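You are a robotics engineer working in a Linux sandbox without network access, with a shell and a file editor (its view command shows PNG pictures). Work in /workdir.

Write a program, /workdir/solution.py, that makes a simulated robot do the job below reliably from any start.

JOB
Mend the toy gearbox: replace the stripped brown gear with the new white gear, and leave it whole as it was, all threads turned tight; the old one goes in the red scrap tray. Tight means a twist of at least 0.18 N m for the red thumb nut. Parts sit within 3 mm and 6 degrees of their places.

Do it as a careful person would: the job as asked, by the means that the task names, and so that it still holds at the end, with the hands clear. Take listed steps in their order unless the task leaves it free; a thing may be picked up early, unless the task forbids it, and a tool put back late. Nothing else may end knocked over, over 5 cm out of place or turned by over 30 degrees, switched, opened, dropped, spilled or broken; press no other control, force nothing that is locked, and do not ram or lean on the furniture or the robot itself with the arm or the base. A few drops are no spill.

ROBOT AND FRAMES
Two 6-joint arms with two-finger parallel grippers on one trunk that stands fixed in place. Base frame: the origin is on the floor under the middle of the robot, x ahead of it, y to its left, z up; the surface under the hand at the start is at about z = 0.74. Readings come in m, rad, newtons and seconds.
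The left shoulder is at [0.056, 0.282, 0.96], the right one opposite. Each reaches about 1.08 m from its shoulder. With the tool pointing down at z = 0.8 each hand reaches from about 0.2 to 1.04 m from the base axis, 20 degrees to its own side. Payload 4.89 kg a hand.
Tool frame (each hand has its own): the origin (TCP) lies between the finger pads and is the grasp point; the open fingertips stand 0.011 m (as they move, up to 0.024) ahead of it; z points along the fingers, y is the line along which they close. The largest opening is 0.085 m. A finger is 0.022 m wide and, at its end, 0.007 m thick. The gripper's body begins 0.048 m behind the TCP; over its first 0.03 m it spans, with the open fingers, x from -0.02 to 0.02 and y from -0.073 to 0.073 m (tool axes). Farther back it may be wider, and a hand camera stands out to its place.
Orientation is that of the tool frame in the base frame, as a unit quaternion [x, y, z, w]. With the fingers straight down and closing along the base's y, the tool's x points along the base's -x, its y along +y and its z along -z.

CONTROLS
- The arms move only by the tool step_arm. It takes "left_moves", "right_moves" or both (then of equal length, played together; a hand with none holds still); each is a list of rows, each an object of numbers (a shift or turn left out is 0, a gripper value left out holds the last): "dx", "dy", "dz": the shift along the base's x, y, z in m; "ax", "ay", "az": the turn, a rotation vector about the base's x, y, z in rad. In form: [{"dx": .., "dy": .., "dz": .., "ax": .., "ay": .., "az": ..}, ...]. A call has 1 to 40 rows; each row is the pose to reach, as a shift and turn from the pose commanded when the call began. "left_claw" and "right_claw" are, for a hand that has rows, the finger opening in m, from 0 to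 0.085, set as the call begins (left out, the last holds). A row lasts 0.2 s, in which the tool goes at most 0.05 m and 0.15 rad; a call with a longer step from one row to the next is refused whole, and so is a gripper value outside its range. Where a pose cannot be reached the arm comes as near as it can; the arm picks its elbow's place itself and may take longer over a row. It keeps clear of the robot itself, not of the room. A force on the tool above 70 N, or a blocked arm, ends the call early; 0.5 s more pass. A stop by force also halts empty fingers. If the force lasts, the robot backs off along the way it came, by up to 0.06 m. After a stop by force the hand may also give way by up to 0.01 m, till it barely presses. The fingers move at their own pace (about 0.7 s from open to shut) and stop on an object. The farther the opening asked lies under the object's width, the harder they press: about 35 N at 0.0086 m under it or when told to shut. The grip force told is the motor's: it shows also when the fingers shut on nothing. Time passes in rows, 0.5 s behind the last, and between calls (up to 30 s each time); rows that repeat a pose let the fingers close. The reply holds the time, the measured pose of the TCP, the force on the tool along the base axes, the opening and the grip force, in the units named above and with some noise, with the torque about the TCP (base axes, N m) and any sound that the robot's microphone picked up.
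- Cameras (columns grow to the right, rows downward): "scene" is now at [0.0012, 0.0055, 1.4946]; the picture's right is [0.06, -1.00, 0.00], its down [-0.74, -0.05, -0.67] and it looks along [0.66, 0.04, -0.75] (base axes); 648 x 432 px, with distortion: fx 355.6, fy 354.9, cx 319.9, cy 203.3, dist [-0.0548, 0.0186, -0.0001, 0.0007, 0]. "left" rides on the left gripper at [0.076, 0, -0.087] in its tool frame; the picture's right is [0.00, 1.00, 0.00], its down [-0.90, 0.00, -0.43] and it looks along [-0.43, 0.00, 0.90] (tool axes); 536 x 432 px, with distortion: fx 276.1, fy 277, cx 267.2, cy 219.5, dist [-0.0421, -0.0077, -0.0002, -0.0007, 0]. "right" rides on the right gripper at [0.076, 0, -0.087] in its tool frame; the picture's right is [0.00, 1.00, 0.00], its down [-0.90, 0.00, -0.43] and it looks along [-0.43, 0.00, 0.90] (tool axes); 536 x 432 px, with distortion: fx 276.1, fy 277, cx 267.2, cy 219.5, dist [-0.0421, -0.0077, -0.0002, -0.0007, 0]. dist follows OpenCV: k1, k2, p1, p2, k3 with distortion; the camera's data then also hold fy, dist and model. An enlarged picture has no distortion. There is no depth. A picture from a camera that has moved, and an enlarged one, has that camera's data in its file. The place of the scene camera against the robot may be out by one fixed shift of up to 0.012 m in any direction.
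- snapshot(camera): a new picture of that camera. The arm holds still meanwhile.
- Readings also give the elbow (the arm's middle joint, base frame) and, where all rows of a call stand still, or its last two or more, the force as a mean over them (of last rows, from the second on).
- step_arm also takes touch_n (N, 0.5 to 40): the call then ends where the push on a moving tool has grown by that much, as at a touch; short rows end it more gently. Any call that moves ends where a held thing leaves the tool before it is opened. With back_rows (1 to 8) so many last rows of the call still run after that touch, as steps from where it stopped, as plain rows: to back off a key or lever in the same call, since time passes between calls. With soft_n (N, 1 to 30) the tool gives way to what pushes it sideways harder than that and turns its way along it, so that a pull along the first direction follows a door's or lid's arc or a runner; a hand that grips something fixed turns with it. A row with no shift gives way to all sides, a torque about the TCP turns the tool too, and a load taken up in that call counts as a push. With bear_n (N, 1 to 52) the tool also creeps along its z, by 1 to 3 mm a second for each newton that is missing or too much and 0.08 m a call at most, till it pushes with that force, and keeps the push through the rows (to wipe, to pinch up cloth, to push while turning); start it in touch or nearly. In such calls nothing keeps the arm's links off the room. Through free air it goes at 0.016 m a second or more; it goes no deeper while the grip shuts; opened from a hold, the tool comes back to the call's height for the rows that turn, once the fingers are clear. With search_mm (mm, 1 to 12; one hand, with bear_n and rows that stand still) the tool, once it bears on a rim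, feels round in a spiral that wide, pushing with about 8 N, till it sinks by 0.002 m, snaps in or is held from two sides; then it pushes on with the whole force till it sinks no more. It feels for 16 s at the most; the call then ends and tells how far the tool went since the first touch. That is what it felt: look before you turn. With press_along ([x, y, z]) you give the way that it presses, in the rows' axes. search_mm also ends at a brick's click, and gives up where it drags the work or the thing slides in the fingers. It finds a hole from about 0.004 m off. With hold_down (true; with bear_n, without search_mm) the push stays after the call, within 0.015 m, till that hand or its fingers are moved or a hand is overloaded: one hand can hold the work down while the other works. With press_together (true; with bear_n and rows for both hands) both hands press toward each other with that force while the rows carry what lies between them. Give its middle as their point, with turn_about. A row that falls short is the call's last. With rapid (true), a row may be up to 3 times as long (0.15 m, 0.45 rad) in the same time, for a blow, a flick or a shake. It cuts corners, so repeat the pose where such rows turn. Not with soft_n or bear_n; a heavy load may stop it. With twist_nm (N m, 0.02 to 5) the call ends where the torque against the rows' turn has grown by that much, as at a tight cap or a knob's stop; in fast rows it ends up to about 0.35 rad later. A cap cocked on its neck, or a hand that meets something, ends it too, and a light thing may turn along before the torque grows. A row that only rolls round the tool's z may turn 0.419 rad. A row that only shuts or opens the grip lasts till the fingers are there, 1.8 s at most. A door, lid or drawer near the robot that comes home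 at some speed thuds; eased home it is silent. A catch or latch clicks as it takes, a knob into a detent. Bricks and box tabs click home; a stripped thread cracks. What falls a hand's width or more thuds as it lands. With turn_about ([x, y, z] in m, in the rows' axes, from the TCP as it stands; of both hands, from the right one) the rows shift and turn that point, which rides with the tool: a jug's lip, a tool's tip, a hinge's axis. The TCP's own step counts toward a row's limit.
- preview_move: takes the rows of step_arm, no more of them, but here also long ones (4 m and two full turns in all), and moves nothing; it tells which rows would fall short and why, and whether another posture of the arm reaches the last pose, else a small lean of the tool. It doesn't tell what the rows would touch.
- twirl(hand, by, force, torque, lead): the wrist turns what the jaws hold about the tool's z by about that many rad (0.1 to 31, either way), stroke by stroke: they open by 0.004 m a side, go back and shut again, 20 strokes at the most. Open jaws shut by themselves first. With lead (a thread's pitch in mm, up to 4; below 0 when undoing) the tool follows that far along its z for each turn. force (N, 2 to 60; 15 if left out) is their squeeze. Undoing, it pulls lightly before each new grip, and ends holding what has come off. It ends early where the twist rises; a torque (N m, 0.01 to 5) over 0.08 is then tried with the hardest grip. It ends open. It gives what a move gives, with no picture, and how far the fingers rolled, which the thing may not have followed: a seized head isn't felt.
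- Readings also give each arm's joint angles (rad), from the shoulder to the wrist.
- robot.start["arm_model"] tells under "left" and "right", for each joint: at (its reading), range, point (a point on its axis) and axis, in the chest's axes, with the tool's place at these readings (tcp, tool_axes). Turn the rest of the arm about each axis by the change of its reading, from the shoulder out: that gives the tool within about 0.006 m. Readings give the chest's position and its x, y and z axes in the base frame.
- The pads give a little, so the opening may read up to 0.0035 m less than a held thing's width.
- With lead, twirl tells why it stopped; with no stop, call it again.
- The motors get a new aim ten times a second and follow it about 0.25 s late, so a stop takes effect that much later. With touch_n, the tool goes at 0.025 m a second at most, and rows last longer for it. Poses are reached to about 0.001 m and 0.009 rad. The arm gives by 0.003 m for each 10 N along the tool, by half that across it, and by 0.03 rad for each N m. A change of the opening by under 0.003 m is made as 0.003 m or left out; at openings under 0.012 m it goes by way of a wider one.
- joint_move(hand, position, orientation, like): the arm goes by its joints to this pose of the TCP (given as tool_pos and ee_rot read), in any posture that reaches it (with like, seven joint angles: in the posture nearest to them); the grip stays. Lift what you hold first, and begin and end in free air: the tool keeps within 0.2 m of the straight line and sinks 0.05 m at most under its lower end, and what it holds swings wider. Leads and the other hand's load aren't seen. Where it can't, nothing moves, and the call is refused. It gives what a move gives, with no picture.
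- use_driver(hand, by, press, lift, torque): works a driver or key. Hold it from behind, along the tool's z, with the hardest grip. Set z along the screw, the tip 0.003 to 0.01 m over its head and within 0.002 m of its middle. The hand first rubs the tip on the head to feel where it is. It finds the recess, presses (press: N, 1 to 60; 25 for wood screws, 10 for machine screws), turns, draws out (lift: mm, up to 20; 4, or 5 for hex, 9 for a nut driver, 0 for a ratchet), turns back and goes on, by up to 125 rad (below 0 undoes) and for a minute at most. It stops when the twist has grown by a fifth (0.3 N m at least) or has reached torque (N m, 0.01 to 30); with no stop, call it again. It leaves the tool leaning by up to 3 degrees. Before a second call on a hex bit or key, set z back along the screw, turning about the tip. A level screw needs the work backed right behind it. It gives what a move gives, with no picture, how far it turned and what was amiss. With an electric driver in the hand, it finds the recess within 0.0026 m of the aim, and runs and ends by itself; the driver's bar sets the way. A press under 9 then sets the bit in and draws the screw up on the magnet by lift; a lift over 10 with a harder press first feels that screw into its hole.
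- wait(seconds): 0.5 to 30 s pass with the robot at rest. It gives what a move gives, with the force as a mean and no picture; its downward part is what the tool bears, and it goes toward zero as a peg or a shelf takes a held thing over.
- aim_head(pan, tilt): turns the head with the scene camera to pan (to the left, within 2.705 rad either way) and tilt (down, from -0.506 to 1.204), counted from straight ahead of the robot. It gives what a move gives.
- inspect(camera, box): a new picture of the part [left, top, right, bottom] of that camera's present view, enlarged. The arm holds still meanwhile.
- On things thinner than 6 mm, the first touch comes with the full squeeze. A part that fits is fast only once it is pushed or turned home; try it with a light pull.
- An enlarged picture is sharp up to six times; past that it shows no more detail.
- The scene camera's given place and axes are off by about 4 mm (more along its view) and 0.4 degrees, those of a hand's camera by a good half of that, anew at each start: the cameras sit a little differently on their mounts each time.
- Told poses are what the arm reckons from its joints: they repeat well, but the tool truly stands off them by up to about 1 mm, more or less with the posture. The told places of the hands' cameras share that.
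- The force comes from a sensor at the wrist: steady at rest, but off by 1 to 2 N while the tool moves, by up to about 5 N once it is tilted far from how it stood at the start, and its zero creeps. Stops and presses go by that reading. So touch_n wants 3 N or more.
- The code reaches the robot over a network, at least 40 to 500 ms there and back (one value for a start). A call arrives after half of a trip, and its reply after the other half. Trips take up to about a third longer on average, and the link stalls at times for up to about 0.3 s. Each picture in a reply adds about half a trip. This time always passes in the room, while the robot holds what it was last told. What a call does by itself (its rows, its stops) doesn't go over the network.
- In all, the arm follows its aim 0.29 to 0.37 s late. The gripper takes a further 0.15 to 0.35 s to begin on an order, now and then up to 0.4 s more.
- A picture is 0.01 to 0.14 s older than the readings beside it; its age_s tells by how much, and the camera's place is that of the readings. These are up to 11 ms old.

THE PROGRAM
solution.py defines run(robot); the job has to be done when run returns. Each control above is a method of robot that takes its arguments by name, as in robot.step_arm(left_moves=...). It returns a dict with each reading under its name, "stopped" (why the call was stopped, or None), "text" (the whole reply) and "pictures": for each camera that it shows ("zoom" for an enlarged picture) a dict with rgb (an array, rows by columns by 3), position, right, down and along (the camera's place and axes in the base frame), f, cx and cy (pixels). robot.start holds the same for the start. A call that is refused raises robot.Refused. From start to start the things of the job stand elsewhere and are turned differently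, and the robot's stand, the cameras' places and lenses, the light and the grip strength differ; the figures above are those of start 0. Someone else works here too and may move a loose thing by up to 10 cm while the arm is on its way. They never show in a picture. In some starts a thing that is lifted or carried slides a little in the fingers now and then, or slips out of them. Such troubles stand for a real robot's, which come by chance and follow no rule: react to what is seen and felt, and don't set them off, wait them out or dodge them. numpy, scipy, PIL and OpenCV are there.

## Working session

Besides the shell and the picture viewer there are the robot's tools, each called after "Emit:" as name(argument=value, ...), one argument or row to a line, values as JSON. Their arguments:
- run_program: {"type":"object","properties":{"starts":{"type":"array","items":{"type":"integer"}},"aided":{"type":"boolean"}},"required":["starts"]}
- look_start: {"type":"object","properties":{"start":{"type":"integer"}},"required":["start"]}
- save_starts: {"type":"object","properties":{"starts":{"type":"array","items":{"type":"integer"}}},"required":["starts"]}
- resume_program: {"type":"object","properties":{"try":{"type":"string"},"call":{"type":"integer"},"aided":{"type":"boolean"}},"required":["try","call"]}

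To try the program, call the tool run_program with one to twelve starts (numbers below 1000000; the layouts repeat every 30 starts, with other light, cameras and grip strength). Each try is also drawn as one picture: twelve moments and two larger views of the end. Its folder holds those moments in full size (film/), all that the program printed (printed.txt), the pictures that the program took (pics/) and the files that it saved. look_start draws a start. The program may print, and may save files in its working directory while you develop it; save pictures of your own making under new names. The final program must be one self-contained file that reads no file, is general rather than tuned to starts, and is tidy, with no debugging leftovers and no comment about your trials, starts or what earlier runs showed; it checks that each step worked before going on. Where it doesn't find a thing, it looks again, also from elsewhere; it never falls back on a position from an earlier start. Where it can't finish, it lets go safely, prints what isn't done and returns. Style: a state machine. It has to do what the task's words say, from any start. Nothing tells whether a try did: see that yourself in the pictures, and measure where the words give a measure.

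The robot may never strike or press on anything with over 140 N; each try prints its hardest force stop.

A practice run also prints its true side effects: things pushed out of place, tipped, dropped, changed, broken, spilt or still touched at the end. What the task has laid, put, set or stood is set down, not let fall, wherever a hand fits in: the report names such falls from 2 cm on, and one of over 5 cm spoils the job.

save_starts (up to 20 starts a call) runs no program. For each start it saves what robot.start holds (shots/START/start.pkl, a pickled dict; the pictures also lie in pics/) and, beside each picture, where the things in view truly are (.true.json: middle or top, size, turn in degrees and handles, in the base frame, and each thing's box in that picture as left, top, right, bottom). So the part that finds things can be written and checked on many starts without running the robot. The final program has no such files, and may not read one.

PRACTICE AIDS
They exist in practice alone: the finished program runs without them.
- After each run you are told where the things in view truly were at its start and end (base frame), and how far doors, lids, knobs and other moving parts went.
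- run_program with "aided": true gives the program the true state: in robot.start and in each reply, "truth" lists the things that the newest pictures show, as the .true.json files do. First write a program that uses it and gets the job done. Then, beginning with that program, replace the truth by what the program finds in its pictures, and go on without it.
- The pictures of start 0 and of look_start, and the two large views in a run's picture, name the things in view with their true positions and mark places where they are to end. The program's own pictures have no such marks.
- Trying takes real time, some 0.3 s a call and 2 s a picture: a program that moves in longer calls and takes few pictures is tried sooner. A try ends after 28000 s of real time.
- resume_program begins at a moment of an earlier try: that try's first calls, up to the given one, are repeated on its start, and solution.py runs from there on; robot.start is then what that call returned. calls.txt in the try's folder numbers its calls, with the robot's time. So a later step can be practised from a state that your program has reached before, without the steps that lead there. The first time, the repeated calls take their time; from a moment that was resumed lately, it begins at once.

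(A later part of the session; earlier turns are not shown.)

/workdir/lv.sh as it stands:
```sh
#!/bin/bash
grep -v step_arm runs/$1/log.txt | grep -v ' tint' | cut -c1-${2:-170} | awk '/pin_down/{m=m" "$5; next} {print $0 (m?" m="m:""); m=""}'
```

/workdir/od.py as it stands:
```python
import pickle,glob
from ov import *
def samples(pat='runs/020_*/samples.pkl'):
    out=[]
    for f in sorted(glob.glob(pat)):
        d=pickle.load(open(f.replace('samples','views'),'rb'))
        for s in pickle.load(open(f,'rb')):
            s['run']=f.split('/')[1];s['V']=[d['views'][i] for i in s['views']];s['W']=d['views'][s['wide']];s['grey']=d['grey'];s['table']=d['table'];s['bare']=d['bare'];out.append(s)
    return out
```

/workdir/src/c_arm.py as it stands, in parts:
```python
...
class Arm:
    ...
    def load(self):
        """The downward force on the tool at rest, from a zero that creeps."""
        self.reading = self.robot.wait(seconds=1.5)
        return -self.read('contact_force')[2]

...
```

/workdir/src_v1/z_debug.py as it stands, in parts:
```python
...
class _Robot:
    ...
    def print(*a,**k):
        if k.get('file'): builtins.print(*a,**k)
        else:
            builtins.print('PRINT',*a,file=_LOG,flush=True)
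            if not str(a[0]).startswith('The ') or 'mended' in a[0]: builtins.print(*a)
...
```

View /workdir/start0/pics/000_scene.png

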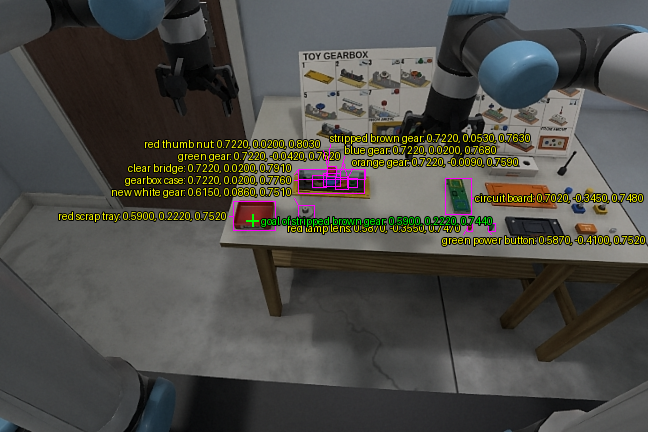

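```bash
cd /workdir && cat ov.py x2.py vs.py; cat gp.py | head -120; ls runs/020_start2 runs/018_start4; ./lv.sh 018_start24 | head -120
```

```text
import pickle,numpy as np,cv2,ds,sol
from sol import *
def V(v): return View(v['pic'],Pose(v['cam'][0],Rot.from_quat(v['cam'][1])))
def draw(view,pts,scale=1,img=None,col=(255,0,255)):
    if img is None: img=cv2.resize(np.uint8(255*(view.rgb/255)**.7),None,fx=scale,fy=scale,interpolation=cv2.INTER_CUBIC)
    for p in view.pixels(pts):
        cv2.circle(img,(int((p.real+.5)*scale),int((p.imag+.5)*scale)),1 if scale>1.5 else 0,col,-1)
    return img

_SAMPLES=[]
def _record(m,part,rng,kind):
    m.held=None; m.places.pop(part,None)
    m.overlook(VANTAGES[0]); wide=len(_VIEWS)-1
    t=_T[part.name]; c=np.array(t['centre'])
    log('SAMPLE',kind,part.name,(c-m.gearbox.at)*1e3,t['tilt'],t['yaw'])
    if c[2]<0.7 or np.linalg.norm(c-m.gearbox.at)>0.4: return None
    clue=c+np.r_[rng.uniform(-.01,.01,2),0]; clue[2]=m.table+(0.03 if gap(GEARBOX,m.gearbox,clue)<0 else 0.015)
    ids=[]
    for off in [(-0.08,0),(-0.02,0.11),(-0.02,-0.11)]:
        m.travel(hand_at(np.r_[clue[:2]+off,m.table+0.2]),WIDE_OPEN)
        m.arm.zoom(clue,part.radius+part.stretch+0.025); ids.append(len(_VIEWS)-1)
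    _SAMPLES.append(dict(kind=kind,part=part.name,wide=wide,views=ids,clue=clue,truth=dict(_T[part.name]),gearbox=(m.gearbox.at,m.gearbox.yaw),places={k.name:(p.at,p.yaw) for k,p in m.places.items()}))
    pickle.dump(_SAMPLES,open('samples.pkl','wb'))
    m.places[part]=level([c[0],c[1],m.table],np.radians(t['yaw']))
    return c
def _script(m):
    seed=int(abs(m.robot.start['right_tool_pos'][0])*1e4); rng=np.random.default_rng(seed)
    m.locate();m.survey();m.calibrate()
    arm=m.arm; mode=seed%12
    parts=[NUT,BRIDGE,BLUE_GEAR,OLD_GEAR,NEW_GEAR]
    m.steps=[(p,ASIDE) for p in parts]+[(NUT,MOUNT)]
    log('MODE',mode)
    try: m.find(TRAY)
    except GiveUp: pass
    try: m.find(NEW_GEAR)
    except GiveUp: pass
    first=[9,9,9,9,9,0,0,1,1,2,2,3][mode]
    for k,part in enumerate(parts):
        try:
            m.find(part)
            m.unscrew() if part is NUT else m.pick_up()
            if first==9:
                spot=m.free_spot(); a=rng.uniform(0.9,2.3)
                if part is BRIDGE:
                    tool=m.carrying(spot.nudged(0.07*UP)); tool=tool.swung(spot.at+0.07*UP,[0,-rng.uniform(.7,1.0),0])
                    m.travel(m.carrying(spot.nudged(0.1*UP))); arm.move(tool)
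                else:
                    m.travel(hand_at(spot.at+0.2*UP,PI/2))
                    tool=hand_at(spot.at+(0.07 if a<1.4 else 0.17)*UP,PI/2).nudged(0,[a,0,0]); arm.move(tool.nudged((m.table+0.2-tool.at[2])*UP)); arm.move(tool)
                arm.grip(0.08); arm.move(arm.pose.nudged((m.table+0.2-arm.pose.at[2])*UP)); arm.move(hand_at(arm.pose.at,PI/2))
                _record(m,part,rng,'table')
            elif k>=first:
                tgt=m.seat(part).at*[1,1,0]+[-rng.uniform(0.004,0.04),rng.uniform(-.03,.03),m.table+0.078]
                m.travel(m.carrying(level(tgt,m.work_yaw))); arm.grip(arm.opening+0.012)
                _record(m,part,rng,'box')
            else:
                m.put_aside()
        except (Setback,GiveUp) as e:
            log('FAILED',part.name,e); m.held=None; arm.grip(0.06); arm.move(arm.pose.nudged(0.05*UP))
        m.steps.pop(0)
# vs.py run i j k ... -> sheet of views
import sys,pickle,ds
d=pickle.load(open(f'runs/{sys.argv[1]}/views.pkl','rb'))
if len(sys.argv)==2:
    for i,v in enumerate(d['views']): print(i,'%.0f'%v['t'],v['by'][-3:],v['part'])
else:
    idx=[int(a) for a in sys.argv[2:]]
    ds.sheet([d['views'][i]['pic']['rgb'] for i in idx],'sheet.png',min(len(idx),3),1.0 if len(idx)<=6 else .7,[str(i) for i in idx])
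from od import *
import time
from scipy import fft
def both(f,*a,z,w): return np.r_[f(*a,z[0],w[0]),f(*a,z[1],w[1])]
BODY={NUT:np.r_[circle(5.05,14,.7),circle(3.15,14,.4),circle(12,14,.6),circle(12.7,12.8,.6),circle(5.05,0,.7),circle(3.15,0,.4),circle(12.7,0,1.2)],
 BRIDGE:np.vstack([np.r_[rails(188,22,z,1),rails(22,188,z,.8,1j)] for z in (0,10)]+[circle(r,z,.3,x) for z in (0,10) for x,r in ((-86,3.2),(0,3.6),(86,3.2))]),
 BLUE_GEAR:np.r_[teeth(23.8,26,21,1),teeth(23.8,26,15,1),circle(9,33,.5),circle(3.25,33,.6),teeth(6.8,9,0,.4),circle(3.25,0,.6)],
 NEW_GEAR:np.r_[teeth(19.8,22,7,1),teeth(19.8,22,0,1),teeth(6.8,9,22,.4),circle(2.25,22,.6),circle(2.25,0,.6)]}
BODY[OLD_GEAR]=BODY[NEW_GEAR]
DRUMS={NUT:[(12.5,0,13),(11.8,0,14)],BRIDGE:[(11,0,10)],BLUE_GEAR:[(25.7,15,21),(8.7,0,33)],NEW_GEAR:[(21.7,0,7),(8.7,0,22)]}
DRUMS[OLD_GEAR]=DRUMS[NEW_GEAR]
def showing(thing,pose,view):
    rows=BODY[thing]
    way=pose.inverse().apply(view.camera.at); way/=np.linalg.norm(way)
    x,y,z=rows[:,:3].T[...,None]+way[:,None,None]*np.geomspace(1.5*MM,.05,16)
    r=np.hypot(np.maximum(np.abs(x)-thing.stretch,0),y)
    hidden=np.any([(r<radius*MM)&(z>low*MM)&(z<high*MM) for radius,low,high in DRUMS[thing]],axis=(0,2))
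    return rows[~hidden]
def openness(thing,pose,view):
    way=view.camera.at-pose.at
    return 1.0 if thing.stretch else min(1.0,0.3+abs(way@pose.axis)/np.linalg.norm(way))
def facing(self,point,cells,step):
    camera=self.camera.nudged(0,shortest_turn(self.camera.axis,point-self.camera.at))
    image,_=self.plan(Pose(point,camera.turn),cells,step)
    return View(dict(rgb=image,f=np.linalg.norm(point-camera.at)/step,cx=cells,cy=cells),camera)
def attitudes(thing,yaw):
    if thing.stretch:
        return [Rot.from_euler('xyz',[r,p,yaw+y]) for r in np.arange(0,PI,PI/8) for p in np.arange(-.3,.31,.1) for y in np.arange(-.15,.16,.025)]
    k=np.arange(700)+.5
    return list(Rot.from_euler('yz',np.c_[np.arccos(1-2*k/700),2.39996*k]))
def search(views,thing,clue,grey,count=6):
    step,span=(1.6 if thing.stretch else 1.2)*MM,0.024
    cells=int((thing.radius+thing.stretch+span+.012)/step)
    line=np.arange(-span,span,step)
    grid=clue.at+np.stack(np.meshgrid(line,line,line),-1).reshape(-1,3)
    size=fft.next_fast_len(2*cells+1); prepared=[]
    for view in views:
        small=facing(view,clue.at,cells,step)
        near=cv2.dilate(np.float32(painted(small.rgb,grey,thing.colour)),np.ones((3,3)))
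        field=small.edges/np.maximum(1,np.abs(small.edges))*(0.25+0.75*near if thing is not BRIDGE else 1)
        px=small.pixels(grid)-cells*(1+1j)
        prepared.append((small,fft.fft2(np.complex64(field),(size,size)),(np.int32(np.round(px.imag))%size)*size+np.int32(np.round(px.real))%size))
    found=[]
    for turn in attitudes(thing,clue.yaw):
        pose=Pose(clue.at,turn)*Pose(-thing.height/2*UP); total=0
        for small,spectrum,index in prepared:
            rows=showing(thing,pose,small); rows=rows[rows[:,6]>0]
            pixels,normals=small.trace(rows,pose)
            stencil=np.zeros((size,size),np.complex64)
            np.add.at(stencil,(np.int32(pixels.imag+.5),np.int32(pixels.real+.5)),openness(thing,pose,small)*rows[:,5]/rows[:,5].sum()*normals**2)
            total=total+fft.ifft2(spectrum*fft.fft2(stencil).conj()).real.ravel()[index]
        k=total.argmax(); found.append((total[k]/len(views),pose.nudged(grid[k]-clue.at)))
    found.sort(key=lambda f:-f[0]); out=[]
    for f in found:
        if all(np.linalg.norm(f[1].axis-o[1].axis)>.35 or np.linalg.norm(f[1].at-o[1].at)>.012 for o in out): out.append(f)
        if len(out)==count: break
    return out
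def fit2(views, shapes, guess, spread, window):
    steps = np.linspace(-2.5, 2.5, 21)
    stiffness = (np.array(spread) + 1e-7) ** -2
    change = np.zeros(6)
    def posed(c): return guess.nudged(c[:3], c[3:])
    for width in np.geomspace(window, 0.2 * MM, 10):
        matrix, vector = np.diag(stiffness), -change * stiffness
        for view,shape in zip(views,shapes):
            rows = shape[shape[:, 6] > 0]
            weights = 60 * rows[:, 5] / rows[:, 5].sum()
            pixels, normals = view.trace(rows, posed(change))
            reach = max(width / view.pixel_size(guess.at), 1.2)
            field = sample(view.edges, pixels[:, None] + normals[:, None] * steps * reach)
            pull = np.maximum((field * normals.conj()[:, None] ** 2).real, 0) ** 3 * np.exp(-steps ** 2 / 2)
            total = pull.sum(1) + 1e-9
            trust = view.shows(pixels) * weights * total / (total + 1) / (0.3 * reach) ** 2
            moved = np.array([view.pixels(posed(change + d).apply(rows[:, :3])) for d in 1e-5 * np.eye(6)])
            slopes = ((moved - pixels) * normals.conj()).real / 1e-5
            matrix += slopes * trust @ slopes.T
            vector += slopes * trust @ (pull @ steps / total * reach)
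        change += np.linalg.solve(matrix, vector)
    return np.mean([view.match(shape, posed(change)) for view,shape in zip(views,shapes)]), posed(change)
def refine(views,thing,pose,grey):
    for w in (1.6*MM,.8*MM):
        m,pose=fit2(views,[showing(thing,pose,v) for v in views],pose,(3*MM,)*3+(.2,)*3,w)
    ms=[];ts=[]
    for v in views:
        rows=showing(thing,pose,v)
        ms.append(v.match(rows,pose)*openness(thing,pose,v))
        inside=v.pixels(pose.apply((BODY[thing][:,:3]-UP*thing.height/2)*.75+UP*thing.height/2))
        ts.append((sample(np.float32(painted(v.rgb,grey,thing.colour)),inside[None])*v.shows(inside)).mean())
    return np.mean(ms)*(.5+.5*np.mean(ts)),pose,np.mean(ts)
TH={t.name:t for t in (NUT,BRIDGE,BLUE_GEAR,OLD_GEAR,NEW_GEAR)}
def one(s):
    th=TH[s['part']];views=[V(v) for v in s['V']];t0=time.time()
    c=search(views,th,level(s['clue'],np.radians(s['truth']['yaw'])+.06),s['grey'])
    t1=time.time();r=[refine(views,th,p,s['grey'])+(v,k) for k,(v,p) in enumerate(c)];r.sort(key=lambda x:-x[0])
    m,p,tint,v,k=r[0];e=(p.apply(UP*th.height/2)-s['truth']['centre'])*1e3
    sec=[x[0] for x in r if np.linalg.norm(x[1].axis-p.axis)>.2]
    return p,'%-8s m %.2f t %.2f (2nd %.2f) coarse %.2f rank %d tilt %5.1f/%3d err %s  %.1f+%.1fs'%(th.name[:8],m,tint,sec[0] if sec else 0,v,k,np.degrees(p.tilt),s['truth']['tilt'],np.round(e,1),t1-t0,time.time()-t1)
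if __name__=='__main__':
    from multiprocessing import Pool
    S=samples()
    R=Pool(2).map(one,S)
    for i,r in enumerate(R): print(i,r[1])
    pickle.dump([(r[0].at,r[0].turn.as_quat()) for r in R],open('gp.pkl','wb'))
runs/018_start4:
calls.txt
film
film.png
log.txt
pics
printed.txt
solution.py
views.pkl

runs/020_start2:
calls.txt
film
film.png
log.txt
pics
printed.txt
samples.pkl
solution.py
views.pkl
   0.0 STATE locate red thumb nut 
   6.3 STATE survey red thumb nut 
   8.9   SURVEY err [-1.45  1.75  0.  ] tilt 0.0/0 yaw -90.1/-90.0 at [0.772, -0.03, 0.776] m= 0.80
   8.9 STATE calibrate red thumb nut 
  39.3   CAL table 739.70 [ 75.04  -1.04 -87.12] err [-0.32 -0.01 -0.3 ] tilt 0.0/0 yaw -90.1/-90.0 at [0.772, -0.03, 0.776] m= 0.89 0.90 0.88 0.87 0.92 0.86 0.86 0.85
  39.3 STATE prepare red thumb nut 
  39.3 STATE seek red thumb nut 
  41.1   RECOG red thumb nut err [-0.25  0.02 -0.3 ] tilt 0.0/0 yaw -90.1/-90.0 at [0.772, -0.03, 0.803] m= 0.89
  41.1 STATE unscrew red thumb nut 
  70.4       twirl 0 {'hand': 'right', 'by': -6.283185307179586, 'force': 15, 'lead': -1.0} [772.3 -29.7 826.1] F [0.0, -0.1, 0.0] w 38.8  -6.283
 107.7       twirl 0 {'hand': 'right', 'by': -6.283185307179586, 'force': 15, 'lead': -1.0} [771.6 -29.5 827.8] F [-0.4, 0.0, 0.0] w 38.8  -6.283
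 145.2       twirl 0 {'hand': 'right', 'by': -6.283185307179586, 'force': 15, 'lead': -1.0} [771.8 -29.4 827. ] F [0.0, -0.7, 0.4] w 38.8  -6.283
 183.0       twirl 0 {'hand': 'right', 'by': -6.283185307179586, 'force': 15, 'lead': -1.0} [771.6 -30.  826.5] F [0.0, -0.3, -0.1] w 38.8  -6.283
 220.6       twirl 0 {'hand': 'right', 'by': -6.283185307179586, 'force': 15, 'lead': -1.0} [771.3 -29.1 826.7] F [0.3, -0.4, 0.5] w 38.8  -6.283
 257.9       twirl 0 {'hand': 'right', 'by': -6.283185307179586, 'force': 15, 'lead': -1.0} [771.9 -30.8 827. ] F [0.4, -0.1, -0.1] w 38.8  -6.283
 278.2       twirl 0 {'hand': 'right', 'by': -6.283185307179586, 'force': 15, 'lead': -1.0} [772.5 -29.6 830. ] F [0.1, 0.4, -0.7] w 26.0 it has come off its thread and i
 280.7   HAND red thumb nut [-0.18  0.12 23.34] err [ 0.29  0.26 -0.14] tilt 0.2/0 yaw 168.9/168.0 at [0.772, -0.03, 0.826] m= 0.87
 280.7 STATE put_aside red thumb nut 
 280.7   SPOT red thumb nut [-93.2   -0.27   0.  ]
 300.0 STATE check red thumb nut 
 303.2   RECOG red thumb nut err [-0.18  0.12 -0.3 ] tilt 0.0/0 yaw -90.1/-91.0 at [0.679, -0.031, 0.747] m= 0.91
PRINT The red thumb nut is laid aside.
 303.2 STATE prepare clear bridge 
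 303.2 STATE seek clear bridge 
 306.0   RECOG clear bridge err [-0.88 -0.45 -0.3 ] tilt 0.0/0 yaw -90.3/-90.0 at [0.773, -0.029, 0.791] m= 0.86
 306.0 STATE pick_up clear bridge 
 313.1   HAND clear bridge [ 0.05 -0.11 26.12] err [-0.95  0.71 -0.22] tilt 0.0/0 yaw -90.3/-90.0 at [0.773, -0.03, 0.816] m= 0.84
 313.1 STATE put_aside clear bridge 
 313.1   SPOT clear bridge [-147.2   -54.27    0.  ]
 323.3 STATE check clear bridge 
 324.7   RECOG clear bridge err [-0.56 -0.34 -0.3 ] tilt 0.0/0 yaw -89.7/-90.0 at [0.625, -0.084, 0.745] m= 0.74
PRINT The clear bridge is laid aside.
 324.7 STATE prepare blue gear 
 324.7 STATE seek blue gear 
 327.1   RECOG blue gear err [-0.36 -0.37  0.2 ] tilt 0.0/0 yaw -90.1/-90.0 at [0.773, -0.029, 0.768] m= 0.40
 327.1 STATE pick_up blue gear 
 336.7   HAND blue gear [-0.18  0.02 46.26] err [-0.41  0.18 -0.66] tilt 0.0/0 yaw -90.1/-91.0 at [0.773, -0.03, 0.828] m= 0.36
 336.7 STATE put_aside blue gear 
 336.7   SPOT blue gear [ -95.2  -180.27    0.  ]
 347.0 STATE check blue gear 
 348.4   RECOG blue gear err [-0.39 -0.04  0.2 ] tilt 0.0/0 yaw -90.1/-91.0 at [0.677, -0.21, 0.756] m= 0.52
PRINT The blue gear is laid aside.
 348.4 STATE prepare stripped brown gear 
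 352.8   RECOG red scrap tray err [-0.45 -0.67 -0.3 ] tilt 0.0/0 yaw 93.3/-87.0 at [0.623, 0.1, 0.752] m= 0.92
 357.9   RECOG red scrap tray err [-0.68  0.82 -0.3 ] tilt 0.0/0 yaw 93.3/-87.0 at [0.623, 0.1, 0.752] m= 0.92
 357.9 STATE seek stripped brown gear 
 360.6   RECOG stripped brown gear err [-0.24 -0.5  -0.3 ] tilt 0.0/0 yaw -90.1/-90.0 at [0.773, 0.004, 0.763] m= 0.30
 360.6 STATE pick_up stripped brown gear 
 368.9   HAND stripped brown gear [ 1.13  0.07 32.85] err [-0.77  0.34  0.05] tilt 0.2/0 yaw -90.1/-90.0 at [0.774, 0.005, 0.792] m= 0.24
 368.9 STATE scrap stripped brown gear 
 372.1   RECOG red scrap tray err [-0.37  1.04 -0.3 ] tilt 0.0/0 yaw 93.3/-87.0 at [0.623, 0.1, 0.752] m= 0.74
 380.1 STATE check stripped brown gear 
 381.5   RECOG stripped brown gear err [-0.83  0.18 -0.3 ] tilt 0.0/0 yaw -90.2/-90.0 at [0.623, 0.1, 0.755] m= 0.37
PRINT The stripped brown gear is put in the scrap tray.
 381.5 STATE prepare new white gear 
 384.1   POSTS err [-0.96 -0.04 -0.3 ] tilt 0.0/0 yaw -89.9/-90.0 at [0.773, -0.03, 0.776] m= 0.77
 384.1 STATE seek new white gear 
 388.7   RECOG new white gear err [ 0.8   0.11 -0.3 ] tilt 0.0/0 yaw 0.0/-53.0 at [0.874, -0.133, 0.751] m= 0.41
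 392.1   RECOG new white gear err [ 0.01 -0.08 -0.3 ] tilt 0.0/0 yaw -0.0/-53.0 at [0.874, -0.133, 0.751] m= 0.42
 392.1 STATE pick_up new white gear 
 399.2   HAND new white gear [ 0.28 -0.04 32.87] err [-0.28  0.09  0.03] tilt 0.0/0 yaw 0.0/-53.0 at [0.874, -0.133, 0.763] m= 0.27
 399.2 STATE mount new white gear 
 405.0   HAND new white gear [ 0.54 -0.03 32.52] err [ 0.14  0.93 -0.02] tilt 0.3/0 yaw -89.5/-142.0 at [0.772, 0.003, 0.799] m= 0.25
 412.7 STATE check new white gear 
 414.1   RECOG new white gear err [ 0.18 -0.23 -0.3 ] tilt 0.0/0 yaw -89.9/-143.0 at [0.772, 0.003, 0.763] m= 0.30
PRINT The new white gear is mounted.
 414.1 STATE prepare blue gear 
 415.8   POSTS err [-0.72 -0.43 -0.3 ] tilt 0.0/0 yaw -89.4/-90.0 at [0.773, -0.03, 0.776] m= 0.62
 415.8 STATE seek blue gear 
 418.6   RECOG blue gear err [-0.56 -0.    0.2 ] tilt 0.0/0 yaw -90.1/-91.0 at [0.677, -0.21, 0.756] m= 0.52
 418.6 STATE pick_up blue gear 
 425.7   HAND blue gear [ 0.41  0.22 47.37] err [-0.15 -0.09 -0.47] tilt 0.0/1 yaw -89.4/-91.0 at [0.676, -0.21, 0.768] m= 0.38
 425.7 STATE mount blue gear 
 429.4   HAND blue gear [ 0.29  0.22 47.52] err [-0.55 -0.11 -1.22] tilt 0.0/1 yaw -89.4/-91.0 at [0.773, -0.03, 0.835] m= 0.40
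 439.6 STATE check blue gear 
 440.7   RECOG blue gear err [-0.13 -0.21  0.2 ] tilt 0.0/0 yaw -89.4/-91.0 at [0.772, -0.03, 0.768] m= 0.38
PRINT The blue gear is mounted.
 440.7 STATE prepare clear bridge 
 442.7   POSTS err [ 0.49 -0.31 -0.3 ] tilt 0.0/0 yaw -89.5/-90.0 at [0.772, -0.03, 0.776] m= 0.65
 442.7 STATE seek clear bridge 
 445.4   RECOG clear bridge err [-0.53 -0.49 -0.3 ] tilt 0.0/0 yaw -89.7/-90.0 at [0.625, -0.084, 0.745] m= 0.72
 445.4 STATE pick_up clear bridge 
 452.2   HAND clear bridge [ 0.78 -0.1  26.02] err [-0.39 -0.15 -0.73] tilt 0.0/0 yaw -89.9/-90.0 at [0.625, -0.084, 0.757] m= 0.67
 452.2 STATE mount clear bridge 
 455.6   HAND clear bridge [ 0.74 -0.08 26.06] err [-0.57  0.   -0.26] tilt 0.0/0 yaw -89.5/-89.0 at [0.773, -0.03, 0.823] m= 0.83
 463.0 STATE check clear bridge 
 464.2   RECOG clear bridge err [ 0.01  0.28 -0.3 ] tilt 0.0/0 yaw -89.7/-90.0 at [0.772, -0.031, 0.791] m= 0.88
PRINT The clear bridge is mounted.
 464.2 STATE prepare red thumb nut 
 466.1   POSTS err [-0.11 -0.38 -0.3 ] tilt 0.0/0 yaw -90.0/-90.0 at [0.772, -0.03, 0.776] m= 0.62
 466.1 STATE seek red thumb nut 
 469.4   RECOG red thumb nut err [-0.44  0.19 -0.3 ] tilt 0.0/0 yaw -90.1/-91.0 at [0.679, -0.031, 0.747] m= 0.90
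 469.4 STATE pick_up red thumb nut 
 476.5   HAND red thumb nut [ 0.12  0.07 25.68] err [-0.43 -0.37 -0.38] tilt 0.0/0 yaw -45.0/-91.0 at [0.679, -0.03, 0.76] m= 0.87
 476.5 STATE mount red thumb nut 
 480.4   HAND red thumb nut [ 0.08  0.06 25.68] err [-0.17  0.51  0.52] tilt 0.1/0 yaw -89.6/-135.0 at [0.772, -0.031, 0.824] m= 0.88
 484.8 STATE tighten red thumb nut 
 513.9       twirl 0 {'hand': 'right', 'by': 6.283185307179586, 'force': 15, 'lead': 1.0, 'torque': 0.26} [772.3 -30.2 827. ] F [-0.2, 0.5, 0.2] w 38.4  6.283
 543.7       twirl 0 {'hand': 'right', 'by': 6.283185307179586, 'force': 15, 'lead': 1.0, 'torque': 0.26} [771.9 -30.1 824.3] F [-0.2, 0.2, -0.1] w 38.4  6.283
 574.6       twirl 0 {'hand': 'right', 'by': 6.283185307179586, 'force': 15, 'lead': 1.0, 'torque': 0.26} [772.3 -29.7 823.9] F [-0.2, 0.2, -0.4] w 38.4  6.283
 604.3       twirl 0 {'hand': 'right', 'by': 6.283185307179586, 'force': 15, 'lead': 1.0, 'torque': 0.26} [772.4 -30.2 823.2] F [-0.4, -0.3, 0.0] w 38.4  6.283
 635.0       twirl 0 {'hand': 'right', 'by': 6.283185307179586, 'force': 15, 'lead': 1.0, 'torque': 0.26} [772.3 -30.7 822.7] F [0.2, 0.9, -0.4] w 38.4  6.283
 665.9       twirl 0 {'hand': 'right', 'by': 6.283185307179586, 'force': 15, 'lead': 1.0, 'torque': 0.26} [772.7 -31.1 822.7] F [0.1, 0.5, -0.4] w 38.4  6.283
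 680.4       twirl 0 {'hand': 'right', 'by': 6.283185307179586, 'force': 15, 'lead': 1.0, 'torque': 0.26} [771.7 -30.5 824.5] F [0.1, 0.1, -0.8] w 38.4 the twist at the w
 681.4 STATE check red thumb nut 
 683.4   RECOG red thumb nut err [-0.37 -0.28 -0.3 ] tilt 0.0/0 yaw -89.9/-152.0 at [0.772, -0.03, 0.803] m= 0.88
PRINT The red thumb nut is mounted.
 683.4 STATE finish  
PRINT The gearbox is mended.
 687.8 END gearbox case [0.772, -0.03, 0.776] t0 y-90.0| red thumb nut [0.772, -0.03, 0.803] t0 y-152.0| clear bridge [0.772, -0.031, 0.791] t0 y-89.0| blue gear [0.772, 
```

```bash
cd /workdir && ls shots | wc -l && python3 - <<'E'
import json,glob,numpy as np,collections
R=collections.defaultdict(list)
for d in sorted(glob.glob('shots/*')):
    T={}
    for f in glob.glob(d+'/pics/*.true.json'):
        j=json.load(open(f))
        j=j if isinstance(j,list) else j.get('things',j)
        for t in j: T[t['name']]=t
    g=np.array(T['gearbox case']['centre'])
    for n,t in T.items(): R[n].append(np.r_[np.array(t['centre'])-g*[1,1,0],t['size']])
for n,a in R.items():
    a=np.array(a);print('%-22s'%n,len(a),np.round(a.min(0),3),np.round(a.max(0),3))
E
cat cl.py; cat tab.py | head -40
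```

```text
30
from gp import *
def mk(s):
    m=Mender(None); m.grey=s['grey']; m.table=s['table']; m.places[GEARBOX]=level(*s['gearbox']); m.bare=s['bare']; return m
def one(s):
    m=mk(s);th=TH[s['part']]
    c=m.clues(V(s['W']),th)
    return th.name[:8],s['truth']['tilt'],[int(np.linalg.norm((p.at-s['truth']['centre'])[:2])*1e3) for p in c],[int(nearest(np.degrees(p.yaw)-s['truth']['yaw'],0,180)) for p in c] if th.stretch else ''
if __name__=='__main__':
    from multiprocessing import Pool
    for i,r in enumerate(Pool(2).map(one,samples())): print(i,*r,end=' | ')
import json,pickle,glob
allnames={}
for s in range(30):
    T={}
    for c in ['scene','left','right']:
        for t in json.load(open(f'shots/{s}/pics/000_{c}.true.json'))['things']:
            T[t['name']]=t; allnames[t['name']]=t
    d=pickle.load(open(f'shots/{s}/start.pkl','rb'))
    def f(n):
        t=T.get(n)
        if not t: return '---'
        return '%.3f %.3f %.3f y%4.0f'%(*t['centre'],t['yaw'])
    print(s,'case',f('gearbox case'),'| brown',f('stripped brown gear'),'| white',f('new white gear'),'| tray',f('red scrap tray'),'| L',d['left_tool_pos'],'R',d['right_tool_pos'],d['head pan, tilt'])
for n,t in allnames.items(): print(t)Traceback (most recent call last):
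  File "<stdin>", line 10, in <module>
KeyError: 'centre'
```

```bash
cd /workdir && python3 - <<'E'
import json,glob,numpy as np,collections
R=collections.defaultdict(list)
for d in sorted(glob.glob('shots/*')):
    T={}
    for f in glob.glob(d+'/pics/*.true.json'):
        for t in json.load(open(f))['things']: T[t['name']]=t
    g=np.array(T['gearbox case']['centre'])
    for n,t in T.items():
        if 'centre' in t: R[n].append(np.r_[np.array(t['centre'])-g*[1,1,0],t['size']])
        elif d.endswith('/0'): print(t)
for n,a in R.items():
    a=np.array(a);print('%-22s'%n,len(a),np.round(a.min(0),3),np.round(a.max(0),3))
E
python3 vs.py 018_start24 | head -3; python3 vs.py 018_start24 0
```

```text
{'name': 'scrap tray', 'top': [0.59, 0.222, 0.744], 'size': [0.094, 0.079], 'yaw': -88.0}
gearbox case           30 [0.    0.    0.776 0.188 0.056 0.061] [0.    0.    0.776 0.188 0.056 0.061]
new white gear         30 [-0.159 -0.234  0.751  0.042  0.042  0.022] [0.13  0.172 0.751 0.042 0.042 0.022]
orange gear            30 [ 0.    -0.029  0.759  0.04   0.04   0.014] [ 0.    -0.028  0.759  0.04   0.04   0.014]
green gear             30 [ 0.    -0.062  0.762  0.025  0.025  0.02 ] [ 0.    -0.061  0.762  0.025  0.025  0.02 ]
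blue gear              30 [0.    0.    0.768 0.05  0.05  0.033] [0.    0.    0.768 0.05  0.05  0.033]
clear bridge           30 [0.    0.    0.791 0.188 0.022 0.01 ] [0.    0.    0.791 0.188 0.022 0.01 ]
red thumb nut          30 [0.    0.    0.803 0.026 0.026 0.014] [0.    0.    0.803 0.026 0.026 0.014]
stripped brown gear    30 [0.    0.033 0.763 0.042 0.042 0.022] [0.    0.034 0.763 0.042 0.042 0.022]
red lamp lens          30 [-0.135 -0.375  0.747  0.012  0.012  0.014] [-0.135 -0.375  0.747  0.012  0.012  0.014]
red scrap tray         29 [-0.149 -0.064  0.752  0.1    0.085  0.024] [0.018 0.207 0.752 0.1   0.085 0.024]
green power button     30 [-0.135 -0.43   0.752  0.012  0.012  0.025] [-0.135 -0.43   0.752  0.012  0.012  0.025]
circuit board          29 [-0.02  -0.365  0.748  0.128  0.046  0.016] [-0.02  -0.365  0.748  0.128  0.046  0.016]
handset case           17 [-0.125 -0.55   0.748  0.14   0.058  0.016] [-0.125 -0.55   0.748  0.14   0.058  0.016]
handset cover          6 [ 0.105 -0.55   0.76   0.14   0.058  0.04 ] [ 0.105 -0.55   0.76   0.14   0.058  0.04 ]
gearbox leaflet        4 [ 0.219 -0.096  0.873  0.42   0.193  0.265] [ 0.279 -0.005  0.873  0.42   0.193  0.265]
0 9 ['run', 'survey', 'overlook'] red thumb nut
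1 11 ['run', 'run', 'calibrate'] red thumb nut
2 13 ['run', 'run', 'calibrate'] red thumb nut
```

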